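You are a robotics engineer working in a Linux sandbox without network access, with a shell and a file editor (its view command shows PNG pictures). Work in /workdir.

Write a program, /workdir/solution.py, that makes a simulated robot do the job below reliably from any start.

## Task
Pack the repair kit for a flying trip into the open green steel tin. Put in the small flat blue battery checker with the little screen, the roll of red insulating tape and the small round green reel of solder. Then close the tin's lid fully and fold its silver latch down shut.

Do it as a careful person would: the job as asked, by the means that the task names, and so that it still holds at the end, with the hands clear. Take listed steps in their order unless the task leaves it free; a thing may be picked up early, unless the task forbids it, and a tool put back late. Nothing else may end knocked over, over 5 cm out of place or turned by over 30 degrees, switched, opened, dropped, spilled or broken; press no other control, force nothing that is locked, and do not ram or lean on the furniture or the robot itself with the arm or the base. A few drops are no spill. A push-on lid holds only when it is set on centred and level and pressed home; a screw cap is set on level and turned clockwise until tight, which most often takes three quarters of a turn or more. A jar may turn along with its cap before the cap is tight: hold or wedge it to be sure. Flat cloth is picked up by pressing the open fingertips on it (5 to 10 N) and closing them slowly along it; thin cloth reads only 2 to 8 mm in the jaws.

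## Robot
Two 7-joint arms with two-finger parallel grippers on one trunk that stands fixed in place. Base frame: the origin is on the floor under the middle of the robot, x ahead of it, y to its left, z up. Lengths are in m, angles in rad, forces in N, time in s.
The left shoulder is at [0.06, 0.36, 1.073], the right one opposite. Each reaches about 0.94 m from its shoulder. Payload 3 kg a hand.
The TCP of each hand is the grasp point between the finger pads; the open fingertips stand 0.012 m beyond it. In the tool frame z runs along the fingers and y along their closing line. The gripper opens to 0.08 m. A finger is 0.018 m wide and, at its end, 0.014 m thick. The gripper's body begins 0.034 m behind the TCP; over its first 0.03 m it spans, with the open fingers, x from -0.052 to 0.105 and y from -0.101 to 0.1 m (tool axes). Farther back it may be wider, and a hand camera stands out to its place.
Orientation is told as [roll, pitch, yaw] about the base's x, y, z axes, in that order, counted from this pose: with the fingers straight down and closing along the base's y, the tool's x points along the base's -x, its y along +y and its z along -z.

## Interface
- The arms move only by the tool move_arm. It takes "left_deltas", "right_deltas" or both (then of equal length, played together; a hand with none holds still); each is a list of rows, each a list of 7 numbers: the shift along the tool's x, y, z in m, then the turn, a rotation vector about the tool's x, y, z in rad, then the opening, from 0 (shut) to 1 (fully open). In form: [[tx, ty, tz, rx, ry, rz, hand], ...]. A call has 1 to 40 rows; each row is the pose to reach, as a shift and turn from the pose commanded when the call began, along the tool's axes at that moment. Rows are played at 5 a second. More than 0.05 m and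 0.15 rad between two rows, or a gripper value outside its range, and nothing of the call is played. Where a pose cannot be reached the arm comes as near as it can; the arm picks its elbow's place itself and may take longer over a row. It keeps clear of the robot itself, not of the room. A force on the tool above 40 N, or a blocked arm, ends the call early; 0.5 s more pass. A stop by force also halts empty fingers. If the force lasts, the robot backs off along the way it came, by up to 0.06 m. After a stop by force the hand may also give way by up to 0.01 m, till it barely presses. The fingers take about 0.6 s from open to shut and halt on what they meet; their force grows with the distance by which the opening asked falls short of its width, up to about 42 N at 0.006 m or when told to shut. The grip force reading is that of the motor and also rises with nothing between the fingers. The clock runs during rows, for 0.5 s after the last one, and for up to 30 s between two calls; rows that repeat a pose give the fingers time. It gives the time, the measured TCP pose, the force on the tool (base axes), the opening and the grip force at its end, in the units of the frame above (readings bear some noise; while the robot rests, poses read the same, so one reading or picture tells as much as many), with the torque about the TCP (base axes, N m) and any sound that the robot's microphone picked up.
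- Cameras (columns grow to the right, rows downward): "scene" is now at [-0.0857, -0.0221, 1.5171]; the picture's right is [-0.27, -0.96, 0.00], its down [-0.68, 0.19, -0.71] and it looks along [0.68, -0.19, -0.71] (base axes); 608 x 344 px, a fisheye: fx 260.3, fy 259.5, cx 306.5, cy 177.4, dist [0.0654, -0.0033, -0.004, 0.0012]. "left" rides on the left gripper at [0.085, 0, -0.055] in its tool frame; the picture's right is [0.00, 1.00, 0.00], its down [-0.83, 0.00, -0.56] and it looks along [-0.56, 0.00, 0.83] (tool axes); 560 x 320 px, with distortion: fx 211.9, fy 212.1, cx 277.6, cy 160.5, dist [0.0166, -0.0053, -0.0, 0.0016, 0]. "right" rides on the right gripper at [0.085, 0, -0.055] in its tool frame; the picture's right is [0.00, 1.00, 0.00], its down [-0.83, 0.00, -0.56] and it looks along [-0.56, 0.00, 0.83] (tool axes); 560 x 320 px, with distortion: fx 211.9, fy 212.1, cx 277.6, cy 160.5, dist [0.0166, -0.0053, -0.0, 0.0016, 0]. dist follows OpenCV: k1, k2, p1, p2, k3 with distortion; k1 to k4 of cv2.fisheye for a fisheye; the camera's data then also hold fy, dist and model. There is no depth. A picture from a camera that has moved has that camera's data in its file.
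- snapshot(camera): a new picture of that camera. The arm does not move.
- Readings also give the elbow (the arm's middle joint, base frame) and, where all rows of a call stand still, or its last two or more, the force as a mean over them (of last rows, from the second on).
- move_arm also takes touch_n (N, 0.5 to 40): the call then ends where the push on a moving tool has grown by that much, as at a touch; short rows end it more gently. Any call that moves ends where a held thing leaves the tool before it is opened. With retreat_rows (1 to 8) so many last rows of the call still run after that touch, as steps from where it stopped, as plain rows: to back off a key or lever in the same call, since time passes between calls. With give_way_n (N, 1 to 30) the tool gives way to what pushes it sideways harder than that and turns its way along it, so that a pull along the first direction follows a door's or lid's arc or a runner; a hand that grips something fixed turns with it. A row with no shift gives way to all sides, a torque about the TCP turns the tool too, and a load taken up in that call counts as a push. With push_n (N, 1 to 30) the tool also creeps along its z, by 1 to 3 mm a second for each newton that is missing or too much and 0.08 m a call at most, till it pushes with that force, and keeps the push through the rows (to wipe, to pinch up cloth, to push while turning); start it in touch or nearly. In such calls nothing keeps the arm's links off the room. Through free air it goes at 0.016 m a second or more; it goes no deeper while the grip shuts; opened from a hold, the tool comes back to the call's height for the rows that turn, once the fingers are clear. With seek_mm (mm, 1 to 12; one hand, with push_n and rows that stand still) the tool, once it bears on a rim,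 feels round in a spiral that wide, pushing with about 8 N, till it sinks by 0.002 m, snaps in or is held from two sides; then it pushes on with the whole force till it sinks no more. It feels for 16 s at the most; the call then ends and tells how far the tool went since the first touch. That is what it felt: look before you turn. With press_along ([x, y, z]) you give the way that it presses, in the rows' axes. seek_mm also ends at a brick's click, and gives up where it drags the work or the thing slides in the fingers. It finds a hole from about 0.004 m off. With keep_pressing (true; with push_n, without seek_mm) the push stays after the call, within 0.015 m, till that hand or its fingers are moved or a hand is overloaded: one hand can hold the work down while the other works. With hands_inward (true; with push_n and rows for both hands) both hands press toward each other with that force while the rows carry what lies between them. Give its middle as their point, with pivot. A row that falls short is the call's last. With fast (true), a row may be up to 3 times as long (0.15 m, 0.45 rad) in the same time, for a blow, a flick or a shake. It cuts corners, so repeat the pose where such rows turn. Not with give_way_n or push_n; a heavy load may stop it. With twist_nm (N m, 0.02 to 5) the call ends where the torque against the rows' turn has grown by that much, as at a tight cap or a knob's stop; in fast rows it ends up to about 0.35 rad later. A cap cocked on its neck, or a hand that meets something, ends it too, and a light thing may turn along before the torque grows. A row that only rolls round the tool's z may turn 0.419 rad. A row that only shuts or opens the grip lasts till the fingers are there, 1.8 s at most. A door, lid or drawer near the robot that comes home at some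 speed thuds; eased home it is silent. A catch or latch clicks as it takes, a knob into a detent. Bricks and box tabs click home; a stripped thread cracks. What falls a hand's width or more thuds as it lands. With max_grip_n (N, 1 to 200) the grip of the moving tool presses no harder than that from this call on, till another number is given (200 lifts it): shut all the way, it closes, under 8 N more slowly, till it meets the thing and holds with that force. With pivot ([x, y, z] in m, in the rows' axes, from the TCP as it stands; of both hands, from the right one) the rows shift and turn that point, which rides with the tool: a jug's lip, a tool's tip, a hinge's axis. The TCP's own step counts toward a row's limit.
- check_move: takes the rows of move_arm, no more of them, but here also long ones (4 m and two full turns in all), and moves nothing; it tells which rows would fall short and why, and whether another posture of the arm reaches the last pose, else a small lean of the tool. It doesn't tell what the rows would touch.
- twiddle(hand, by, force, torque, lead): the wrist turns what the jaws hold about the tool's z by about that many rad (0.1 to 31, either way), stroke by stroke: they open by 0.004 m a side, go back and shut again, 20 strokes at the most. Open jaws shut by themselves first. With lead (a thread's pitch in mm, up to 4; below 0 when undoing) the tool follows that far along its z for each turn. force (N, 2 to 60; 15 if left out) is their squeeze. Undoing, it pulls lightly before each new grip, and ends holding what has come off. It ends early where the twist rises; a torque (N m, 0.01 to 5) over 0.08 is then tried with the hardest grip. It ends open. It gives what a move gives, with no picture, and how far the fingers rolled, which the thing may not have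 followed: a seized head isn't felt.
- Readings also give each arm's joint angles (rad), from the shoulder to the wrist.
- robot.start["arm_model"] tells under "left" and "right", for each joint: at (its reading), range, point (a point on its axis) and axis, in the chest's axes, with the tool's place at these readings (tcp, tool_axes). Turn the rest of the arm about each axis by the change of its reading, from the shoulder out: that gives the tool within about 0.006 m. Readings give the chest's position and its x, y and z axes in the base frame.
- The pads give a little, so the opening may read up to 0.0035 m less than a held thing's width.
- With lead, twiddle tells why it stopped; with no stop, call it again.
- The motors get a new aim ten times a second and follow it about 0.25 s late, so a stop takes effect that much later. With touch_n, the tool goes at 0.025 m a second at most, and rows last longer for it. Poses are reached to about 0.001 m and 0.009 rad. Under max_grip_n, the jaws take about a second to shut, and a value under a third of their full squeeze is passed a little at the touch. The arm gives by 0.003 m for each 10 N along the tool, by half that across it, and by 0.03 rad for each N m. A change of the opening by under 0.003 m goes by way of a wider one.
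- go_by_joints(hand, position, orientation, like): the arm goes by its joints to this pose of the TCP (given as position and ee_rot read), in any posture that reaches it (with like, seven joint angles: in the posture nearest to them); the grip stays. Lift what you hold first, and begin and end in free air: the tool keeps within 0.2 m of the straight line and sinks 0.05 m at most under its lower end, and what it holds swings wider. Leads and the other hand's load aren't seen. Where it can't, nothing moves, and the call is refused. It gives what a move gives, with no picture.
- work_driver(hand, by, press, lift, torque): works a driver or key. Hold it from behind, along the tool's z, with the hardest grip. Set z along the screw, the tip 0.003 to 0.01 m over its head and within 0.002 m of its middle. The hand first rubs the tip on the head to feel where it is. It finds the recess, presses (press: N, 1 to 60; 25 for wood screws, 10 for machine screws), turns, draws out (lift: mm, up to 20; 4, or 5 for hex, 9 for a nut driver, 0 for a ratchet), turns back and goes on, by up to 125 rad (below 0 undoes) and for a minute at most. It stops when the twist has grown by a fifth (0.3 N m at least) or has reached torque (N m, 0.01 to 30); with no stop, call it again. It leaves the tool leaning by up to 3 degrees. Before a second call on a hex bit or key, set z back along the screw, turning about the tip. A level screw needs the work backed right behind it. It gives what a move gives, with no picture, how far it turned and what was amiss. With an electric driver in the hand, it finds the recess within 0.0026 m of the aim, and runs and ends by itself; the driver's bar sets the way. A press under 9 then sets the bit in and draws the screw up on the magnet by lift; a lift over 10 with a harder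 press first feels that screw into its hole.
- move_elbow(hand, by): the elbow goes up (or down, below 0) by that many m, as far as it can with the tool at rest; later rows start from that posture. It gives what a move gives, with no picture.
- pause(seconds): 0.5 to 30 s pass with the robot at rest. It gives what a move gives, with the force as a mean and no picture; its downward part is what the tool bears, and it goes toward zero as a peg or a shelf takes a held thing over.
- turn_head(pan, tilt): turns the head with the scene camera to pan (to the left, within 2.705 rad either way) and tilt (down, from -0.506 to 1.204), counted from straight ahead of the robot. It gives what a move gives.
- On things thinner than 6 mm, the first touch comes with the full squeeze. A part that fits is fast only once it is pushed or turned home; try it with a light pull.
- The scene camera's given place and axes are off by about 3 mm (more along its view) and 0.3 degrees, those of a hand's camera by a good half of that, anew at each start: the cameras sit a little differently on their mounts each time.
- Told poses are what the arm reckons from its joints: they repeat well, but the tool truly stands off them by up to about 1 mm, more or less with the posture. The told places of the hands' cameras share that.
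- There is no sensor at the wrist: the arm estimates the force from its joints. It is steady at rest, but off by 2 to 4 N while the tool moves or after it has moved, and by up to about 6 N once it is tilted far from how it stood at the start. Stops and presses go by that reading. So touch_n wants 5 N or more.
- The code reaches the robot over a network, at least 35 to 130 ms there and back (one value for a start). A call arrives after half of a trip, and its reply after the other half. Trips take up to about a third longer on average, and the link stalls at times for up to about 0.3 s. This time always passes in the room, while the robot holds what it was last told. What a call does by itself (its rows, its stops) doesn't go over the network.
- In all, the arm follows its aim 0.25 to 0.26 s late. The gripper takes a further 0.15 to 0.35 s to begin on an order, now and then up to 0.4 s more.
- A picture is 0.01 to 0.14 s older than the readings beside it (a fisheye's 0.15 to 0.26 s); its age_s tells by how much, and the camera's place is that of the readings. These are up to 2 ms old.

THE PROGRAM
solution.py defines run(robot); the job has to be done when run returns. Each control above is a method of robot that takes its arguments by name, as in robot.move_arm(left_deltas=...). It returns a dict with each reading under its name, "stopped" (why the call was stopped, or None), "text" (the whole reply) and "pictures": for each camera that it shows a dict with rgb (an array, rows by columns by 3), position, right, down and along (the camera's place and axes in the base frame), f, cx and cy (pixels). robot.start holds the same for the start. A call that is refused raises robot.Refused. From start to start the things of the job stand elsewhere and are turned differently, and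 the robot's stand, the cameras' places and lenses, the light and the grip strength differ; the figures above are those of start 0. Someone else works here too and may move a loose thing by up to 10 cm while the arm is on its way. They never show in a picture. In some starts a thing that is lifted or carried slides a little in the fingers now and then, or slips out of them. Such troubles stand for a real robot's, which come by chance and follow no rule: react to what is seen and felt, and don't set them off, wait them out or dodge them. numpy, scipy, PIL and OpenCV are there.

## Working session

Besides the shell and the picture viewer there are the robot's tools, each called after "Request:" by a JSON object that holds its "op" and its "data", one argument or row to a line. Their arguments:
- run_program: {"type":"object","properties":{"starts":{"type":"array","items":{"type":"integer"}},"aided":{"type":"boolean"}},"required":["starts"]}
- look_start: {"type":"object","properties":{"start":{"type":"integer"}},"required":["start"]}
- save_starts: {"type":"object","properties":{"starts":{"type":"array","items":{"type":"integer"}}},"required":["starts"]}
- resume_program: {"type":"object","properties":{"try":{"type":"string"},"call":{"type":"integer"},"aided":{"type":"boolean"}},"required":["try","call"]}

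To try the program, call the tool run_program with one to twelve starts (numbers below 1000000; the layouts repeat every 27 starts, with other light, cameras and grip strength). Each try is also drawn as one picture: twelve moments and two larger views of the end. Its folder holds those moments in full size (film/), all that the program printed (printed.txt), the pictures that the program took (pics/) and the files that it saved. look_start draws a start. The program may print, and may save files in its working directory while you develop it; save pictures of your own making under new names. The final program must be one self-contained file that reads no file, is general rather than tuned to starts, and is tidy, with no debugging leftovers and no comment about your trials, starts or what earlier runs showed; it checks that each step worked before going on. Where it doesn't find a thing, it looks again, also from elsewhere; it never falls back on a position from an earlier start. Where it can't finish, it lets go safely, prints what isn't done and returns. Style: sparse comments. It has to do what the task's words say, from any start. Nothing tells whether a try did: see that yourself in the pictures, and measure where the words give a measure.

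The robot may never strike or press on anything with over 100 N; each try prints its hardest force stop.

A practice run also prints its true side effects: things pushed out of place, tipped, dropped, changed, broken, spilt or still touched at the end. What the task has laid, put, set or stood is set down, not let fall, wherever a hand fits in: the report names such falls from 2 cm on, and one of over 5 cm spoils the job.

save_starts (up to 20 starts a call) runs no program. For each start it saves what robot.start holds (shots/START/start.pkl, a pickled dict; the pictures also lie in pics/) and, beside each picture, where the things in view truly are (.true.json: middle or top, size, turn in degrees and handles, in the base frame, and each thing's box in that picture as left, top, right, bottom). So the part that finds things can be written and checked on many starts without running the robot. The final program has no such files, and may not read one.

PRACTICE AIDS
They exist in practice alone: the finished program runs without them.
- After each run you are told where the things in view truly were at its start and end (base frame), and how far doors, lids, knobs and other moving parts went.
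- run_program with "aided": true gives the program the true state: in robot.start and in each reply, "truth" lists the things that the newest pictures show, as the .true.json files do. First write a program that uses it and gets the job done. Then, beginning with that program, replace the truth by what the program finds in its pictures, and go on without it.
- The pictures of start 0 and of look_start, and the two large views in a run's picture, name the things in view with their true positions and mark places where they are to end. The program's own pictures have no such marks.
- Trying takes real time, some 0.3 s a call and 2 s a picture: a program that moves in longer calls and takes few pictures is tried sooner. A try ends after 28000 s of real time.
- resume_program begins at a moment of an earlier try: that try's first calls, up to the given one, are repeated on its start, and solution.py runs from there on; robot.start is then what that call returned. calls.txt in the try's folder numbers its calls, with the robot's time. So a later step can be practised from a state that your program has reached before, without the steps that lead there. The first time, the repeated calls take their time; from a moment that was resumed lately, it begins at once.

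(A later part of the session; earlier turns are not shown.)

```bash
cd /workdir; wc -l src/* dev/*.py; cat src/a_head.py src/b_arm.py
```

```text
   92 src/a_head.py
  182 src/b_arm.py
  355 src/c_plan.py
   52 dev/base.py
   33 dev/cam.py
    8 dev/kin0.py
   36 dev/offline.py
   17 dev/sheet.py
   14 dev/tab.py
  789 total
"""Pack the battery checker, the tape and the solder into the tin, close its lid and fold the latch."""
import itertools

import cv2
import numpy as np
from scipy import ndimage
from scipy.spatial.transform import Rotation

HANDS = ("left", "right")
EX, EY, EZ = np.eye(3)
DOWN = np.diag([-1.0, 1.0, -1.0])
rad = np.radians

# Tin frame: origin under its middle, x along the hinge, +y towards the hinge, z up.
TIN_X, TIN_Y, TIN_H, WALL, TIN_FLOOR = 0.110, 0.065, 0.135, 0.002, 0.004
HINGE = np.array([0.0, 0.066, 0.137])
LID_OPEN, LATCH_OPEN = rad(98), rad(100)
LATCH_HINGE, LATCH_WIDTH = 0.132, 0.032
BENCH_GUESS = 0.9

# Width across the jaws, length, height.
SIZES = {"checker": (0.062, 0.088, 0.027), "tape": (0.062, 0.062, 0.019), "reel": (0.048, 0.048, 0.022)}


class Trouble(Exception):
    """A step did not go as planned."""


def unit(v):
    v = np.asarray(v, float)
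    return v / np.linalg.norm(v, axis=-1, keepdims=True)


def wrap(a):
    return (a + np.pi) % (2 * np.pi) - np.pi


def turn(axis, angle):
    """Rotation matrices about the x, y or z axis (0, 1, 2)."""
    angle = np.asarray(angle, float)
    i, j = (axis + 1) % 3, (axis + 2) % 3
    R = np.zeros(angle.shape + (3, 3))
    R[..., axis, axis] = 1
    R[..., i, i] = R[..., j, j] = np.cos(angle)
    R[..., j, i] = np.sin(angle)
    R[..., i, j] = -R[..., j, i]
    return R


def apply(R, v):
    return (R @ np.asarray(v, float)[..., None])[..., 0]


def transposed(R):
    return np.swapaxes(R, -1, -2)


def rotvec(R):
    return Rotation.from_matrix(R.reshape(-1, 3, 3)).as_rotvec().reshape(R.shape[:-1])


def axes_of(pose):
    """Tool axes of poses given as x, y, z, roll, pitch, yaw; pitch lifts the hand's camera."""
    pose = np.asarray(pose, float)
    return turn(2, pose[..., 5]) @ turn(1, pose[..., 4]) @ turn(0, pose[..., 3]) @ DOWN


def pose_of(p, R):
    return np.r_[p, Rotation.from_matrix(R @ DOWN).as_euler("xyz")]


def shifted(pose, by):
    out = np.array(pose, float)
    out[..., :3] += by
    return out


def backed(pose, by):
    return shifted(pose, -by * axes_of(pose)[..., 2])


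def between(keys, counts):
    """Straight runs through key poses (second last axis), with so many steps for each run."""
    runs = [keys[..., :1, :]]
    for i, n in enumerate(counts):
        a, b = keys[..., i:i + 1, :], keys[..., i + 1:i + 2, :]
        runs.append(a + (b - a) * np.arange(1, n + 1)[:, None] / n)
    return np.concatenate(runs, -2)


def grid(*axes):
    return np.stack(np.meshgrid(*axes, indexing="ij"), -1).reshape(-1, len(axes)).astype(float)


# ---------------------------------------------------------------- arm model

def hand_spheres():
    body = [(x, y, z, 0.014) for x, y, z in grid((-0.017, 0.017), np.linspace(-0.087, 0.087, 9), (-0.048, -0.095))]
    body += [(0, y, -0.068, 0.03) for y in np.linspace(-0.07, 0.07, 5)]
    body += [(0, y, -0.125, 0.028) for y in (-0.07, 0.07)]
    block = [(-0.039, y, z, 0.014) for y, z in grid((-0.008, 0.008), (-0.058, -0.073))]
    stalk = [(x, 0, -0.1055 + 0.4 * x, 0.0052) for x in np.arange(0.032, 0.08, 0.004)]
    camera = [(0.094, 0, -0.067, 0.022)]
    wrist = [(x, y, -0.123, 0.015) for x, y in ((0.03, 0), (-0.03, 0), (0.02, 0.022), (0.02, -0.022),
                                                 (-0.02, 0.022), (-0.02, -0.022))]
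    wrist += [(0, 0, z, 0.045) for z in (-0.15, -0.18, -0.21, -0.245)]
    return np.array(body + block + stalk + camera + wrist)


HAND_SPHERES = hand_spheres()
FINGER_SPHERES = np.array([(0, 0.007, 0.003, 0.009), (0, 0.011, -0.010, 0.010), (0, 0.015, -0.025, 0.012)])
# Along the forearm from the wrist's middle, towards the robot's middle, radius.
FOREARM_SPHERES = np.array([(0, 0, 0.05), (0, 0.045, 0.052), (0, 0.085, 0.052), (-0.06, 0.088, 0.036),
                            (-0.10, 0.08, 0.034), (-0.14, 0.068, 0.036), (-0.18, 0.04, 0.046),
                            (-0.22, 0.01, 0.056), (-0.27, 0, 0.057), (-0.32, 0, 0.058)])


def tool_spheres(p, R, width):
    """Centres and radii of spheres that cover the gripper at these poses."""
    fingers = FINGER_SPHERES + [0, width / 2, 0, 0]
    local = np.vstack([fingers, fingers * [1, -1, 1, 1], HAND_SPHERES])
    return p[..., None, :] + local[:, :3] @ transposed(R), local[:, 3]


class Arm:
    """Kinematics of one arm; every method takes whole batches of postures."""
    UPPER, FORE, HAND = np.array([0.0825, 0, 0.316]), np.array([-0.0825, 0, 0.384]), np.array([-0.088, 0, 0.207])

    def __init__(self, side, start):
        model = start["arm_model"][side]
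        self.side = side
        self.shoulder = np.array(start["chest position"]) + model["point"][0]
        self.inward = -np.sign(self.shoulder[1])
        self.sign = np.where(np.arange(7) % 2 == 0, np.sign(model["axis"][0][2]), 1.0)
        self.low, self.high = np.array(model["range"]).T

    def frames(self, q):
        q = q * self.sign
        F = [turn(2, q[..., 0])]
        for i in range(1, 7):
            F.append(F[-1] @ turn(2 - i % 2, q[..., i]))
        elbow = self.shoulder + F[2] @ self.UPPER
        wrist = elbow + F[3] @ self.FORE
        return F, elbow, wrist, wrist + F[5] @ self.HAND

    def pose(self, q):
        F, _, _, p = self.frames(q)
        return p, F[6]

    def slack(self, q):
        """Distance to the nearest joint limit or to the stretched arm."""
        limits = np.minimum(q - self.low, self.high - q).min(-1)
        return np.minimum(limits, q[..., 3] - 0.55)

    def swivel(self, q):
        """Angle of the elbow from its highest place."""
        F, _, wrist, _ = self.frames(q)
        level = unit(np.cross(EZ, wrist - self.shoulder))
        return np.arccos(np.clip((F[3][..., 1] * level).sum(-1), -1, 1))

    def postures(self, poses, step=0.08):
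        """Joint angles that reach the poses, and the index of the pose for each."""
        p, R = poses[:, :3], axes_of(poses)
        rolls = np.arange(self.low[6] + 0.1, self.high[6] - 0.09, step) * self.sign[6]
        index, q7 = np.repeat(np.arange(len(p)), len(rolls)), np.tile(rolls, len(p))
        R6 = R[index] @ turn(2, -q7)
        reach = apply(transposed(R6), p[index] - R6 @ self.HAND - self.shoulder)
        a, b = np.linalg.norm(self.UPPER), np.linalg.norm(self.FORE)
        bend = ((reach ** 2).sum(-1) - a * a - b * b) / (2 * a * b)
        q4 = np.arccos(np.clip(bend, -1, 1)) + np.arccos(self.UPPER @ self.FORE / (a * b))
        seen = turn(1, -q4) @ self.UPPER + self.FORE
        side = -reach[:, 1] / seen[:, 0]
        ok = (np.abs(bend) < 1) & (np.abs(side) < 1)
        index, q7, q4, R6, reach, seen, side = (v[ok] for v in (index, q7, q4, R6, reach, seen, side))
        found = []
        for q5, flip in itertools.product((np.arcsin(side), wrap(np.pi - np.arcsin(side))), (1, -1)):
            q6 = wrap(np.arctan2(seen[:, 0] * np.cos(q5), seen[:, 2]) - np.arctan2(reach[:, 0], reach[:, 2]))
            R3 = R6 @ turn(1, -q6) @ turn(2, -q5) @ turn(1, -q4)
            q1 = np.arctan2(flip * R3[:, 1, 2], flip * R3[:, 0, 2])
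            q2 = flip * np.arccos(np.clip(R3[:, 2, 2], -1, 1))
            q3 = np.arctan2(flip * R3[:, 2, 1], -flip * R3[:, 2, 0])
            found.append(np.stack([q1, q2, q3, q4, q5, q6, q7], -1) * self.sign)
        q, index = np.concatenate(found), np.tile(index, 4)
        ok = (self.slack(q) > 0.1) & (np.abs(q[:, 0]) < 2.0) & (self.swivel(q) < rad(100))
        return q[ok], index[ok]

    def follow(self, q, poses):
        """The postures that the robot's least-motion control takes along poses, and whether it gets through."""
        q, P, R = np.array(q, float), poses[..., :3], axes_of(poses)
        path, ok = [], np.ones(len(q), bool)
        for t in range(P.shape[1]):
            before = q
            for _ in range(3):
                F, elbow, wrist, p = self.frames(q)
                axes = np.stack([F[i][..., 2 - i % 2] for i in range(7)], 1) * self.sign[:, None]
                points = np.stack([np.broadcast_to(self.shoulder, p.shape)] * 3 + [elbow, wrist, wrist, p], 1)
                J = np.concatenate([np.cross(axes, p[:, None] - points), axes], -1)
                D = R[:, t] @ transposed(F[6])
                miss = np.concatenate([P[:, t] - p, (D - transposed(D))[:, (2, 0, 1), (1, 2, 0)] / 2], -1)
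                step = apply(J, np.linalg.solve(transposed(J) @ J + 1e-5 * np.eye(6), miss[..., None])[..., 0])
                q = q + np.clip(step, -0.5, 0.5)
            ok &= (np.abs(miss).max(-1) < 0.003) & (np.abs(q - before).max(-1) < 0.8) & (self.slack(q) > 0.06)
            path.append(q)
        return np.stack(path, 1), ok

    def link_spheres(self, q):
        F, elbow, wrist, _ = self.frames(q)
        along, across = F[4][..., None, :, 2], F[4][..., None, :, 1] * self.inward
        fore = wrist[..., None, :] + FOREARM_SPHERES[:, :1] * along + FOREARM_SPHERES[:, 1:2] * across
        hinge = F[3][..., 1]
        rest = np.stack([wrist - 0.044 * F[5][..., 0], elbow - 0.06 * hinge, elbow + 0.06 * hinge,
                         self.shoulder + 0.2 * F[2][..., 2], self.shoulder + 0.1 * F[2][..., 2]], -2)
        return np.concatenate([fore, rest], -2), np.r_[FOREARM_SPHERES[:, 2], 0.05, 0.065, 0.065, 0.06, 0.06]

    def spheres(self, q, width):
        parts = tool_spheres(*self.pose(q), width), self.link_spheres(q)
        return np.concatenate([c for c, _ in parts], -2), np.concatenate([r for _, r in parts])


# ---------------------------------------------------------------- the tin

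def box_distance(P, middle, half):
    d = np.abs(P - np.float32(middle)) - np.float32(half)
    outside = np.maximum(d, 0)
    return np.sqrt((outside * outside).sum(-1)) + np.minimum(d.max(-1), 0)


class Tin:
    """Place of the tin, with the angles of its lid and latch."""

    def __init__(self, x, y, z, yaw, lid=LID_OPEN, latch=LATCH_OPEN):
        self.origin, self.yaw, self.lid, self.latch = np.array([x, y, z]), yaw, lid, latch
        self.axes = turn(2, yaw)

    def hinged(self, lid, latch):
        return Tin(*self.origin, self.yaw, lid, latch)

    def world(self, P):
        return self.origin + np.asarray(P, float) @ self.axes.T

    def local(self, P):
        return (P - self.origin) @ self.axes

    def lid_frame(self):
        """Origin and axes in the tin's frame: -y runs from the hinge to the free edge, z out of the top."""
        return HINGE, turn(0, -self.lid)

    def latch_frame(self):
        """Origin and axes in the tin's frame: -y runs to the latch's tip, z out of its face."""
        origin, axes = self.lid_frame()
        return origin + axes @ [0, -LATCH_HINGE, 0.001], turn(0, np.pi / 2 - self.lid - self.latch)

    def on_lid(self, P):
        origin, axes = self.lid_frame()
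        return self.world(origin + np.asarray(P, float) @ axes.T)

    def on_latch(self, P):
        origin, axes = self.latch_frame()
        return self.world(origin + np.asarray(P, float) @ axes.T)

    def distance(self, P, with_latch=True):
        """Signed distance of points from the walls, the lid, its handle and the latch."""
        P = self.local(P).astype(np.float32)
        outline = box_distance(P[..., :2], 0, (TIN_X - WALL / 2, TIN_Y - WALL / 2))
        d = np.hypot(outline, np.maximum(P[..., 2] - TIN_H + WALL / 2, 0)) - WALL / 2
        origin, axes = self.lid_frame()
        L = (P - np.float32(origin)) @ np.float32(axes)
        d = np.minimum(d, box_distance(L, (0, -0.066, 0.001), (0.111, 0.067, 0.002)))
        d = np.minimum(d, box_distance(L, (0, -0.1, 0.016), (0.048, 0.004, 0.015)))
        if with_latch:
            origin, axes = self.latch_frame()
            L = (P - np.float32(origin)) @ np.float32(axes)
            d = np.minimum(d, box_distance(L, (0, -0.027, 0.007), (0.016, 0.028, 0.007)))
        return d
```

```bash
cd /workdir; cat src/c_plan.py; cat dev/offline.py; cat dev/cam.py; cat dev/base.py; cat dev/tab.py
```

```text
# ---------------------------------------------------------------- planning

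TIGHT, ROOMY = 0.0035, 0.014
TRUNK = np.array([(-0.12, 0, z, 0.1) for z in (1.0, 1.2, 1.4, 1.55)])
CAMERA_AT, CAMERA_AIM = np.array([0.085, 0, -0.055]), unit([-0.45, 0, 0.89])
GRASP_HEIGHT = {"checker": 0.021, "tape": 0.016, "reel": 0.016}
APPROACH = 0.1


def opening_for(name):
    return min(0.08, SIZES[name][0] + 0.022)


def thing_spheres(name, place):
    """Centres of spheres of 0.01 m radius round the outline of a thing that lies at place (x, y, z, yaw)."""
    width, length, height = SIZES[name]
    if name == "checker":
        flat = grid((0.01 - width / 2, width / 2 - 0.01), (0.01 - length / 2, 0, length / 2 - 0.01))
    else:
        flat = (width / 2 - 0.01) * turn(2, np.arange(8) * np.pi / 4)[:, :2, 0]
    return place[:3] + np.c_[flat, np.full(len(flat), 0.01)] @ turn(2, place[3]).T


class Space:
    """What one arm has to keep clear of: the bench, the tin, loose things and the rest of the robot."""

    def __init__(self, arm, tin, things, others):
        self.arm, self.tin, self.things = arm, tin, things
        centres, radii = others
        self.others = np.vstack([np.c_[centres, radii][radii > 0.02], TRUNK])

    def without(self, name):
        things = {n: place for n, place in self.things.items() if n != name}
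        return Space(self.arm, self.tin, things, (self.others[:-len(TRUNK), :3], self.others[:-len(TRUNK), 3]))

    def _gap(self, centres, radii, tin, with_latch):
        index = np.arange(len(radii))
        finger, link = index < 2 * len(FINGER_SPHERES), index >= 2 * len(FINGER_SPHERES) + len(HAND_SPHERES)
        tin = tin or self.tin
        # The camera's stalk may come down onto the rim.
        gap = tin.distance(centres, with_latch) + np.select([radii < 0.006, link], [TIGHT, -0.007], 0)
        gap = np.minimum(gap, centres[..., 2] - tin.origin[2] - np.select([finger, link], [-0.003, 0.07], 0.02))
        for name, place in self.things.items():
            half = np.array(SIZES[name]) / 2
            gap = np.minimum(gap, box_distance((centres - place[:3]) @ turn(2, place[3]), half * EZ, half))
        return (gap - radii).min(-1)

    def tool_gap(self, poses, width, tin=None, with_latch=True):
        return self._gap(*tool_spheres(poses[..., :3], axes_of(poses), width), tin, with_latch)

    def gap(self, q, width, tin=None, with_latch=True):
        centres, radii = self.arm.spheres(q, width)
        big = radii > 0.02
        own, other = centres[..., big, :], self.others[:, :3]
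        squares = (own ** 2).sum(-1)[..., None] + (other ** 2).sum(-1) - 2 * own @ other.T
        robot = (np.sqrt(np.maximum(squares, 0)) - self.others[:, 3]).min(-1) - radii[big]
        return np.minimum(self._gap(centres, radii, tin, with_latch), robot.min(-1) - 0.02)

    def postures(self, poses, width, need, tin=None, with_latch=True):
        """Clear postures for the poses: joint angles, pose index and awkwardness."""
        usable = np.flatnonzero(self.tool_gap(poses, width, tin, with_latch) > need)
        q, index = self.arm.postures(poses[usable])
        # One posture for each pose and band of elbow places is enough.
        side = np.sign(q[:, 4]) * np.round(self.arm.swivel(q) / rad(15))
        awkward = self.awkwardness(q)
        order = np.argsort(awkward)
        keep = order[np.unique((index * 64 + side)[order], return_index=True)[1]]
        gap = self.gap(q[keep], width, tin, with_latch)
        keep = keep[gap > need]
        return q[keep], usable[index[keep]], awkward[keep]

    def awkwardness(self, q):
        return 0.5 * self.arm.swivel(q) ** 2 + 2 * np.maximum(0.35 - self.arm.slack(q), 0) + 0.1 * np.abs(q[..., 2])

    def sees(self, eyes, target):
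        line = eyes[..., None, :] + (target - eyes[..., None, :]) * np.linspace(0, 0.93, 40)[:, None]
        return self.tin.distance(line).min(-1) > 0.008

    def passable(self, q, poses, width, need):
        path, ok = self.arm.follow(q[None], poses[None])
        return bool(ok[0] and (self.gap(path[0], width) > need).all())

    def route(self, start, goal, width):
        """Postures that lead through free air from one posture to another, or None."""
        ends = np.array([start, goal])
        end_gaps, end_places = self.gap(ends, width), self.arm.pose(ends)[0]
        reach = np.hypot(*end_places[:, :2].T).max() + 0.04

        def clear(a, b):
            line = np.linspace(a, b, int(np.abs(b - a).max() / 0.05) + 2)
            away = np.abs(line[:, None] - ends).max(-1)
            need = np.minimum((np.minimum(end_gaps, 0.04) - 0.003 + 0.04 * away).min(-1), 0.04)
            p, R = self.arm.pose(line)
            tame = np.hypot(p[:, 0], p[:, 1]).max() < reach and R[:, 2, 2].max() < -0.3
            return tame and (self.gap(line, width) > need).all()

        def length(*stops):
            return np.linalg.norm(np.diff(stops, axis=0) * [1, 1, 1, 1, 0.5, 0.5, 0.2], axis=-1).sum()

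        if clear(start, goal):
            return [goal]
        rng, near = np.random.default_rng(0), []
        for end, place in zip(ends, end_places):
            q = end + rng.normal(size=(600, 7)) * rng.uniform(0.05, 0.45, (600, 1))
            p, R = self.arm.pose(q)
            q = q[(self.arm.slack(q) > 0.1) & (p[:, 2] > place[2]) & (R[:, 2, 2] < -0.6)]
            q = q[np.argsort(-np.minimum(self.gap(q, width), 0.15) + 0.05 * np.abs(q - end).max(-1))[:40]]
            near.append([end] + [v for v in q if clear(end, v)][:12])
        pairs = sorted(itertools.product(*near), key=lambda ab: length(start, *ab, goal))
        for a, b in pairs:
            if clear(a, b):
                return [v for v in (a, b) if v is not near[0][0] and v is not near[1][0]] + [goal]
        for a, b in pairs[::4]:
            middle = np.r_[(a[0] + a[2] + b[0] + b[2]) / 2, -0.45, 0, 1.6, 0, 2.0, (a[6] + b[6]) / 2]
            if clear(a, middle) and clear(middle, b):
                return [a, middle, b, goal]
        return None


class Plan:
    def __init__(self, **fields):
        self.__dict__.update(fields)


def in_batches(cost, size=150, most=2400):
    """Indices of the cheapest options first; later batches also sample the dearer ones."""
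    order = np.argsort(cost)
    order = order[np.isfinite(cost[order])]
    if len(order) > most:
        order = order[np.unique(np.r_[np.arange(size), np.geomspace(size, len(order) - 1, most - size).astype(int)])]
    return (order[i:i + size] for i in range(0, len(order), size))


def grasp_poses(name, place):
    """Poses that take a thing between the pads, and their costs."""
    pitches = rad([-20, -10, 0, 10, 20, 30, 40])
    if name == "checker":
        side, skew, shift, pitch = grid((-1, 1), rad([-12, 0, 12]), (-0.012, 0, 0.008, 0.02), pitches).T
        yaw = place[3] + side * np.pi / 2 + skew
        cost = 4 * np.abs(skew) + 25 * np.abs(shift - 0.005)
    else:
        yaw, shift, pitch = grid(rad(np.arange(0, 360, 15)), (-0.005, 0, 0.005), pitches).T
        cost = 80 * np.abs(shift)
    at = place[:3] - shift[:, None] * turn(2, yaw)[:, :, 0] + GRASP_HEIGHT[name] * EZ
    return np.c_[at, 0 * yaw, pitch, yaw], cost + 1.2 * np.abs(pitch)


def tin_poses(tin, name, support, middle=None):
    """Poses in the tin, with the camera outside the front wall: the poses, those above the rim, costs and falls."""
    rest = support + GRASP_HEIGHT[name]
    heights = max(rest, 0.052) + np.array([0, 0.004, 0.009, 0.015, 0.022, 0.03, 0.04])
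    roll, pitch, wall, z = grid(rad([-10, -5, 0, 5, 10]), rad(np.arange(-30, 11, 5)), (0.04, 0.048, 0.056), heights).T
    poses = np.c_[0 * z, 0 * z, z, roll, pitch, np.full(len(z), np.pi / 2)]
    R, depth = axes_of(poses), TIN_H - z
    poses[:, 0] = R[:, 0, 2] * (0.034 + np.maximum(depth, 0.034)) / 2
    poses[:, 1] = -TIN_Y + (wall - depth * R[:, 2, 0]) / -R[:, 1, 0]
    rise = TIN_H + 0.055 - z
    above = shifted(poses, np.c_[0 * z, rise * np.tan(np.minimum(pitch, 0)), rise])
    off = np.abs(poses[:, 1] - (-0.014 if middle is None else middle))
    fall = z - rest
    cost = 50 * fall + 100 * np.maximum(fall - 0.028, 0) + np.abs(pitch) + 3 * np.abs(roll)
    cost += (10 if middle is None else 35) * off
    for w in (poses, above):
        w[:, :3] = tin.world(w[:, :3])
        w[:, 5] += tin.yaw
    return poses, above, cost, fall


CARRY_STEPS = (4, 5, 6, 6, 3, 4)
CARRY_NEED = np.r_[[TIGHT] * 5, 0.006, 0.009, [ROOMY] * 14, 0.012, 0.01, 0.008, [TIGHT] * 5]


def carry_keys(tin, goal, above, grasp, way):
    """Key poses from the release back to the grasp, by one of several ways round or over the lid."""
    hover = backed(grasp, APPROACH)
    level = np.maximum(above[:, 2], hover[:, 2])
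    top = shifted(hover, 0)
    top[:, 2] = level
    a, b = above + (top - above) / 3, above + (top - above) * 2 / 3
    start, end = tin.local(above[:, :3]), tin.local(top[:, :3])
    corners = {1: ((0, -0.13), None), 2: ((0.235, -0.04), None), 3: ((-0.235, -0.04), None),
               4: ((0.235, -0.04), (0.22, 0.17)), 5: ((-0.235, -0.04), (-0.22, 0.17))}
    for k, (first, second) in corners.items():
        on = way == k
        a[on] = above[on]
        a[on, :2] = tin.world([*first, 0])[:2]
        b[on] = (a[on] + top[on]) / 2
        if second:
            b[on, :2] = tin.world([*second, 0])[:2]
    for k, sideways in ((6, 0.0), (7, 0.07), (8, -0.07)):
        on = way == k
        a[on], b[on] = above[on], top[on]
        a[on, :3] = tin.world(start[on] * [1, 1, 0] + [sideways, 0, 0.355])
        b[on, :3] = tin.world(end[on] * [0.5, 0, 0] + [sideways, 0.18, 0.355])
    return np.stack([goal, above, a, b, top, hover, grasp], 1)


def plan_carry(space, name, place, goals, above, goal_cost, survey, tilt_cost=1.0):
    """The cheapest way for this arm to take a thing to one of the goal poses, or None."""
    arm, tin, width = space.arm, space.tin, opening_for(name)
    grasps, grasp_cost = grasp_poses(name, place)
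    grasp_cost = grasp_cost + survey.crowding(grasps, width, name, place)
    hovers = backed(grasps, APPROACH)
    fine = space.tool_gap(hovers, width) > 0.008
    fine &= space.sees(hovers[:, :3] + axes_of(hovers) @ CAMERA_AT, place[:3] + 0.02 * EZ)
    grasps, grasp_cost = grasps[fine], grasp_cost[fine]
    gq, gi, g_awkward = space.postures(grasps, width, TIGHT + 0.002)
    if not len(gq):
        return None
    order = np.argsort(g_awkward)
    best = order[np.unique(gi[order], return_index=True)[1]]
    best = best[np.argsort(grasp_cost[gi[best]] + g_awkward[best])[:70]]
    gq, grasps, grasp_cost = gq[best], grasps[gi[best]], grasp_cost[gi[best]] + 0.5 * g_awkward[best]
    load = (thing_spheres(name, place) - grasps[:, None, :3]) @ axes_of(grasps)

    reachable = np.unique(arm.postures(above, 0.15)[1])
    rq, ri, r_awkward = space.postures(goals[reachable], width, TIGHT)
    ri = reachable[ri]
    options = np.argsort(goal_cost[ri] + r_awkward)[:600]
    path, ok = arm.follow(rq[options], between(np.stack([goals[ri[options]], above[ri[options]]], 1), [4]))
    options = options[ok & (space.gap(path, width) > TIGHT).all(-1)]
    if not len(options):
        return None
    options = options[np.unique(np.r_[np.arange(12), np.geomspace(12, 600, 30).astype(int)].clip(0, len(options) - 1))]
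    rq, ri, release_cost = rq[options], ri[options], goal_cost[ri[options]] + r_awkward[options]

    r, g, way = grid(np.arange(len(rq)), np.arange(len(gq)), np.arange(9)).astype(int).T
    grasp = grasps[g]
    # The wrist must not wind past its stop, which settles the direction of the turn.
    swing = (gq[g, 6] - rq[r, 6]) * -arm.sign[6]
    grasp[:, 5] = goals[ri[r], 5] + swing + wrap(grasp[:, 5] - goals[ri[r], 5] - swing)
    keys = carry_keys(tin, goals[ri[r]], above[ri[r]], grasp, way)
    legs = np.linalg.norm(np.diff(keys[..., :3], axis=1), axis=-1)
    track = between(keys[:, 1:5, :3], (3, 3, 3))
    cost = release_cost[r] + grasp_cost[g] + tilt_cost * np.abs(grasp[:, 4] - keys[:, 0, 4])
    cost += 1.5 * legs.sum(-1) + 0.15 * np.abs(grasp[:, 5] - keys[:, 0, 5]) + 4 * survey.off_bench(track).mean(-1)
    cost[tin.distance(track).min(-1) < 0.035] = np.inf

    for batch in in_batches(cost):
        poses = between(keys[batch], CARRY_STEPS)
        held = poses[:, :, None, :3] + load[g[batch], None] @ transposed(axes_of(poses))
        ok = (tin.distance(held).min(-1) - 0.01 > CARRY_NEED).all(-1)
        batch, poses = batch[ok], poses[ok]
        path, ok = arm.follow(rq[r[batch]], poses)
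        batch, path = batch[ok], path[ok]
        ok = (space.gap(path, width) > CARRY_NEED).all(-1)
        if ok.any():
            batch, path = batch[ok], path[ok]
            total = cost[batch] + 0.5 * space.awkwardness(path).max(-1)
            k = total.argmin()
            return Plan(side=arm.side, cost=total[k], keys=keys[batch[k], ::-1].copy(), goal=ri[r[batch[k]]],
                        start=path[k, -1 - CARRY_STEPS[-1]], load=load[g[batch[k]]])
    return None


def plan_view(space, target, distances, q_now, steepness=1.0, avoid=()):
    """Postures, best first, from which the hand's camera sees a point."""
    pitch, yaw, far = grid(rad([-35, -20, -5, 10, 25]), rad(np.arange(0, 360, 20)), distances).T
    poses = np.c_[np.zeros((len(yaw), 4)), pitch, yaw]
    R = axes_of(poses)
    eyes = target - far[:, None] * (R @ CAMERA_AIM)
    poses[:, :3] = eyes - R @ CAMERA_AT
    slant = np.arccos(-(R @ CAMERA_AIM)[:, 2])
    cost = steepness * slant + 3 * (far - min(distances))
    for eye in avoid:
        cost += 12 * np.maximum(0.2 - np.linalg.norm(eyes - eye, axis=-1), 0)
    fine = space.sees(eyes, target) & (poses[:, 2] > space.tin.origin[2] + 0.16)
    q, index, awkward = space.postures(poses[fine], 0.08, 0.03)
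    cost = cost[fine][index] + awkward + 0.12 * np.abs(q - q_now).sum(-1)
    order = np.argsort(cost)
    return q[order], cost[order]


LATCH_GRIP = np.array([0, -0.033, 0.008])
LID_STEPS = np.linspace(0, 1, 11)


def lid_poses(tin, flip, roll, pitch_open, pitch_shut, steps=LID_STEPS):
    """Poses that pinch the latch by its edges while the lid swings shut; the latch swivels between the pads."""
    places = np.array([tin.hinged(tin.lid * (1 - s), tin.latch).on_latch(LATCH_GRIP) for s in steps])
    poses = np.zeros((len(flip), len(steps), 6))
    poses[..., :3] = places
    lean = pitch_open[:, None] + (pitch_shut - pitch_open)[:, None] * steps
    poses[..., 3] = roll[:, None]
    poses[..., 4] = lean * flip[:, None]
    poses[..., 5] = tin.yaw + flip[:, None] * np.pi / 2
    return poses


def plan_lid(space):
    arm, tin = space.arm, space.tin
    options = grid((1, -1), rad([-14, -7, 0, 7, 14]), rad(np.arange(-60, 61, 15)), rad([-60, -45, -30, -15, 0, 15]))
    poses = lid_poses(tin, *options.T)
    shut = tin.hinged(0, tin.latch)
    fine = space.tool_gap(poses[:, -1], 0.056, shut, False) > 0.005
    options, poses = options[fine], poses[fine]
    q, index, awkward = space.postures(poses[:, 0], 0.07, 0.005, with_latch=False)
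    _, roll, first, last = options[index].T
    # Turning the hand along with the lid lessens the slip between the pads.
    cost = awkward + 6 * np.abs(roll) + 0.4 * (last - first) + 0.6 * np.abs(last + 0.3) + 0.4 * np.abs(first)
    for batch in in_batches(cost):
        swing = poses[index[batch]]
        leave = shifted(swing[:, -1:], 0.04 * EZ)
        path, ok = arm.follow(q[batch], np.concatenate([swing, leave], 1))
        back, ok_back = arm.follow(q[batch], np.stack([backed(swing[:, 0], d) for d in (0.03, 0.06)], 1))
        ok &= ok_back
        batch, path, back = batch[ok], path[ok], back[ok]
        ok = (space.gap(back, 0.07, with_latch=False) > [0.005, 0.012]).all(-1)
        for t, s in enumerate(np.r_[LID_STEPS, 1]):
            ok &= space.gap(path[:, t], 0.056, tin.hinged(tin.lid * (1 - s), tin.latch), False) > 0.005
        if ok.any():
            batch, path, back = batch[ok], path[ok], back[ok]
            total = cost[batch] + space.awkwardness(path).max(-1)
            k = total.argmin()
            return Plan(side=arm.side, cost=total[k], start=back[k, -1], grip=options[index[batch[k]]][:, None])
    return None


LATCH_FACE = -TIN_Y - 0.009
FOLD_STEPS = (3, 2, 2, 2)


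def fold_poses(tin, roll, pitch, yaw, low):
    """Poses that take the shut fingertips down onto the latch and then press it against the front wall."""
    poses = np.zeros((len(yaw), 5, 6))
    poses[..., 3:] = np.c_[roll, pitch, yaw][:, None]
    tips = grid((-0.009, 0.009), (-0.012, 0.012), (0.012,)) @ transposed(axes_of(poses[:, 0]))
    lead = np.c_[tips[..., 0].mean(-1), tips[..., 1].max(-1), tips[..., 2].min(-1)]
    track = np.array([(0, -0.021, 0.08), (0, -0.021, 0.03), (0, -0.017, 0.005), (0, -0.01, 0), (0, 0, 0)])
    poses[..., :3] = tin.world(track + (np.c_[0 * low, 0 * low + LATCH_FACE, low] - lead)[:, None])
    poses[..., 5] += tin.yaw
    return poses


def plan_fold(space):
    arm, tin = space.arm, space.tin
    yaws = rad([-130, -110, -90, -70, -50, 50, 70, 90, 110, 130])
    options = grid(rad([-20, -10, 0, 10, 20]), rad(np.arange(-40, 41, 10)), yaws, (0.097, 0.102, 0.107))
    keys = fold_poses(tin, *options.T)
    q, index, awkward = space.postures(keys[:, -1], 0.0, TIGHT, with_latch=False)
    lean = axes_of(keys[index, 0])[:, :, 2] @ tin.axes
    roll, _, yaw, low = options[index].T
    cost = awkward + 2 * np.abs(lean[:, 1] - 0.25) + 1.5 * np.abs(roll) + np.abs(np.cos(yaw)) + 60 * (low - 0.097)
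    for batch in in_batches(cost):
        path, ok = arm.follow(q[batch], between(keys[index[batch], ::-1], FOLD_STEPS[::-1]))
        batch, path = batch[ok], path[ok]
        ok = (space.gap(path, 0.0, with_latch=False) > TIGHT).all(-1) & (space.gap(path[:, -1], 0.0) > 0.008)
        if ok.any():
            batch, path = batch[ok], path[ok]
            total = cost[batch] + space.awkwardness(path).max(-1)
            k = total.argmin()
            return Plan(side=arm.side, cost=total[k], start=path[k, -1], grip=options[index[batch[k]]][:, None])
    return None
import sys,time,pickle; sys.path.insert(0,'dev')
exec(''.join(open(f'src/{f}.py').read() for f in('a_head','b_arm','c_plan')))
from tab import truth
NAMES={'checker':'pack checker','tape':'insulating tape','reel':'solder reel'}
def true_tin(t):
    c=np.array([*t['centre'][:2],0.9])+turn(2,rad(t['yaw']))@[0,0.003,0]; return Tin(*c,rad(t['yaw']))
class NoSurvey:
    def crowding(s,g,*a): return np.zeros(len(g))
    def off_bench(s,P): return (P[...,0]<0.53)*1.0
def setup(s):
    T=truth(s); st=pickle.load(open(f'shots/{s}/start.pkl','rb')); arms={h:Arm(h,st) for h in HANDS}
    tin=true_tin(T['steel battery tin']); things={n:np.array([*T[m]['centre'][:2],0.9,rad(T[m]['yaw'])]) for n,m in NAMES.items()}
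    park={}
    for h in HANDS:
        q,_=arms[h].postures(np.array([[0.33,-0.44*arms[h].inward,1.4,0,0,0]]),0.02); park[h]=q[(arms[h].swivel(q)+np.abs(q[:,2])).argmin()]
    sp={h:Space(arms[h],tin,things,arms[o].spheres(park[o],0.08)) for h,o in zip(HANDS,HANDS[::-1])}
    return arms,tin,things,park,sp
if __name__=='__main__':
  for s in map(int,sys.argv[1:] or range(27)):
    arms,tin,things,park,sp=setup(s); print('start',s,'yaw',round(np.degrees(tin.yaw)))
    support=TIN_FLOOR
    for n in NAMES:
        goals,above,cost,fall=tin_poses(tin,n,support); out=f'   {n:8s}'; t0=time.time()
        for h in HANDS:
            sp[h]=sp[h].without(n); p=plan_carry(sp[h],n,things[n],goals,above,cost,NoSurvey())
            if p: out+=f" {h} c={p.cost:.1f} fall={fall[p.goal]*1000:.0f} g_p={np.degrees(p.keys[0,4]):.0f} rel={np.degrees(p.keys[-1,3:5]).round()} zmax={p.keys[:,2].max():.2f} xmin={p.keys[:,0].min():.2f} route={len(sp[h].route(park[h],p.start,0.08) or [])}"
        print(out,f'{time.time()-t0:.1f}s'); support+=SIZES[n][2]
    out='   lid '; t0=time.time()
    for h in HANDS:
        p=plan_lid(sp[h])
        if p: out+=f" {h} c={p.cost:.1f} {p.grip[0,0]} {np.degrees(p.grip[1:,0]).round()} r={len(sp[h].route(park[h],p.start,0.08) or [])}"
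    out+=' | fold'
    for h in HANDS:
        sp[h].tin=tin.hinged(0,LATCH_OPEN); p=plan_fold(sp[h])
        if p: out+=f" {h} c={p.cost:.1f} {np.degrees(p.grip[:3,0]).round()} {p.grip[3,0]}"
    print(out,f'{time.time()-t0:.1f}s')
import numpy as np, cv2
def project(pic,P):
    d=np.asarray(P,float)-pic['position']
    x,y,z=d@pic['right'],d@pic['down'],d@pic['along']
    k=pic['dist']
    if pic['model']=='fisheye':
        r=np.hypot(x,y)+1e-12; t=np.arctan2(r,z); t2=t*t
        s=t*(1+t2*(k[0]+t2*(k[1]+t2*(k[2]+t2*k[3]))))/r
        u,v=x*s,y*s
    else:
        z=np.maximum(z,1e-3); x,y=x/z,y/z; r2=np.minimum(x*x+y*y,4.0)
        s=1+r2*(k[0]+r2*(k[1]+r2*k[4]))
        u=x*s+2*k[2]*x*y+k[3]*(r2+2*x*x); v=y*s+k[2]*(r2+2*y*y)+2*k[3]*x*y
    return np.stack([pic['cx']+pic['f']*u,pic['cy']+pic['fy']*v],-1)
def ray(pic,uv):
    K=np.array([[pic['f'],0,pic['cx']],[0,pic['fy'],pic['cy']],[0,0,1]]); uv=np.asarray(uv,float).reshape(-1,1,2)
    n=(cv2.fisheye.undistortPoints(uv,K,np.array(pic['dist'],float)) if pic['model']=='fisheye' else cv2.undistortPoints(uv,K,np.array(pic['dist'],float))).reshape(-1,2)
    return n[:,:1]*pic['right']+n[:,1:]*pic['down']+pic['along']
def ortho(pic,o,a,b,ra,rb,res,grid=0.01):
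    A=np.arange(ra[0],ra[1],res); B=np.arange(rb[0],rb[1],res)
    P=np.asarray(o)+A[None,:,None]*np.asarray(a)+B[:,None,None]*np.asarray(b)
    uv=project(pic,P).astype(np.float32)
    im=cv2.remap(pic['rgb'][...,::-1].copy(),uv[...,0],uv[...,1],cv2.INTER_CUBIC)
    if grid:
        ov=im.copy()
        for t in np.arange(np.ceil(ra[0]/grid),ra[1]/grid):
            x=int(round((t*grid-ra[0])/res)); cv2.line(ov,(x,0),(x,im.shape[0]),(0,0,255) if t%5==0 else (255,200,0),1)
            if t%2==0: cv2.putText(im,str(int(round(t*grid*1000))),(x+1,10),0,0.35,(255,0,255),1);cv2.putText(ov,str(int(round(t*grid*1000))),(x+1,10),0,0.35,(255,0,255),1)
        for t in np.arange(np.ceil(rb[0]/grid),rb[1]/grid):
            y=int(round((t*grid-rb[0])/res)); cv2.line(ov,(0,y),(im.shape[1],y),(0,0,255) if t%5==0 else (255,200,0),1)
            if t%2==0: cv2.putText(im,str(int(round(t*grid*1000))),(1,y-1),0,0.35,(255,0,255),1);cv2.putText(ov,str(int(round(t*grid*1000))),(1,y-1),0,0.35,(255,0,255),1)
        im=cv2.addWeighted(im,0.7,ov,0.3,0)
    return im
import numpy as np, cv2, pickle
from scipy.spatial.transform import Rotation as Rot
DOWN=np.diag([-1.,1.,-1.])
Z=np.array([0,0,1.])
def unit(v):
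    v=np.asarray(v,float); return v/np.linalg.norm(v)
def rot(axis,a): return Rot.from_rotvec(unit(axis)*a).as_matrix()
def frame(z,x):
    z=unit(z); x=unit(np.asarray(x,float)-z*np.dot(x,z)); return np.column_stack([x,np.cross(z,x),z])
class Bot:
    def __init__(s,robot):
        s.r=robot; s.last=robot.start; s.truth={}; s.note(robot.start); s.cmd={h:s.pose(h) for h in('left','right')}
        s.open={h:1.0 if s.last[h+'_finger_force']<2 and s.last[h+'_width']>0.07 else 0.0 for h in('left','right')}
        s.log=[]
    def note(s,rep):
        if 'left_position' in rep: s.last=rep
        for t in rep.get('truth',[]) or []: s.truth[t['name']]=t
        return rep
    def pose(s,h):
        return np.array(s.last[h+'_position']),Rot.from_euler('xyz',s.last[h+'_ee_rot']).as_matrix()@DOWN
    def rows(s,h,way,step,turn):
        p0,R0=s.cmd[h]; out=[]; p,R=p0,R0
        for q,Q in way:
            rv=Rot.from_matrix(R.T@Q).as_rotvec()
            n=max(1,int(np.ceil(max(np.linalg.norm(q-p)/step,np.linalg.norm(rv)/turn))))
            for k in range(1,n+1):
                out.append((p+(q-p)*k/n,R@Rot.from_rotvec(rv*k/n).as_matrix()))
            p,R=q,Q
        return out
    def go(s,h,way,grip=None,step=0.04,turn=0.13,**kw):
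        if grip is not None: s.open[h]=grip
        poses=s.rows(h,[(np.asarray(p,float),R) for p,R in way],step,turn)
        while poses:
            part,poses=poses[:40],poses[40:]
            p0,R0=s.cmd[h]
            rows=[[*(R0.T@(p-p0)),*Rot.from_matrix(R0.T@R).as_rotvec(),s.open[h]] for p,R in part]
            rep=s.note(s.r.move_arm(**{h+'_deltas':[[float(v) for v in r] for r in rows]},**kw))
            p,R=s.pose(h); e=np.linalg.norm(p-part[-1][0]); a=Rot.from_matrix(R.T@part[-1][1]).magnitude()
            print(f"go {h} t={rep['time_s']:.1f} p={p.round(4)} err={e:.4f} {a:.3f} F={rep[h+'_wrist_force']} w={rep[h+'_width']} g={rep[h+'_finger_force']} stop={str(rep['stopped'])[:70]}",[l[:60] for l in rep['text'].split('\n') if not l.startswith(('left_','right_','time_s','chest','head','left joints','right joints','stopped','stops so'))])
            if rep['stopped'] or e>0.006 or a>0.05:
                s.cmd[h]=(p,R); return rep
            s.cmd[h]=part[-1]
        return rep
    def snap(s,cam,tag=''):
        rep=s.note(s.r.snapshot(camera=cam)); pic=rep['pictures'][cam]
        s.log.append(dict(tag=tag,cam=cam,pic=pic,truth=dict(s.truth),poses={h:s.pose(h) for h in('left','right')}))
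        return pic
    def save(s): pickle.dump(s.log,open('log.pkl','wb'))
CAM=np.array([0.085,0,-0.055]); CAM_ALONG=unit([-0.562,0,0.827])
def view_pose(eye,target,up):
    a=unit(np.asarray(target,float)-eye); A=frame(a,up); B=frame(CAM_ALONG,[1,0,0]); R=A@B.T
    return np.asarray(eye,float)-R@CAM,R
import json,pickle,glob,numpy as np
def truth(s):
    T={}
    for c in ['scene','left','right']:
        for t in json.load(open(f'shots/{s}/pics/000_{c}.true.json'))['things']:
            T.setdefault(t['name'],dict(t,seen=''))['seen']+=c[0]
    return T
if __name__=='__main__':
  for s in range(40):
    T=truth(s); d=pickle.load(open(f'shots/{s}/start.pkl','rb'))
    print(s,'L',d['left_position'],'R',d['right_position'],'head',d['head pan, tilt'],'chest',d['chest position'])
    for n,t in T.items():
        if 'size' in t: print('   ',n,t['centre'],t['size'],t['yaw'],t['foot_top_z'],t['seen'])
        else: print('   ',n,t['centre'],'h',t['handles'],'ax',t['axis'],'piv',t['pivot'],t['now'],t['shut_open'],t['seen'])
```

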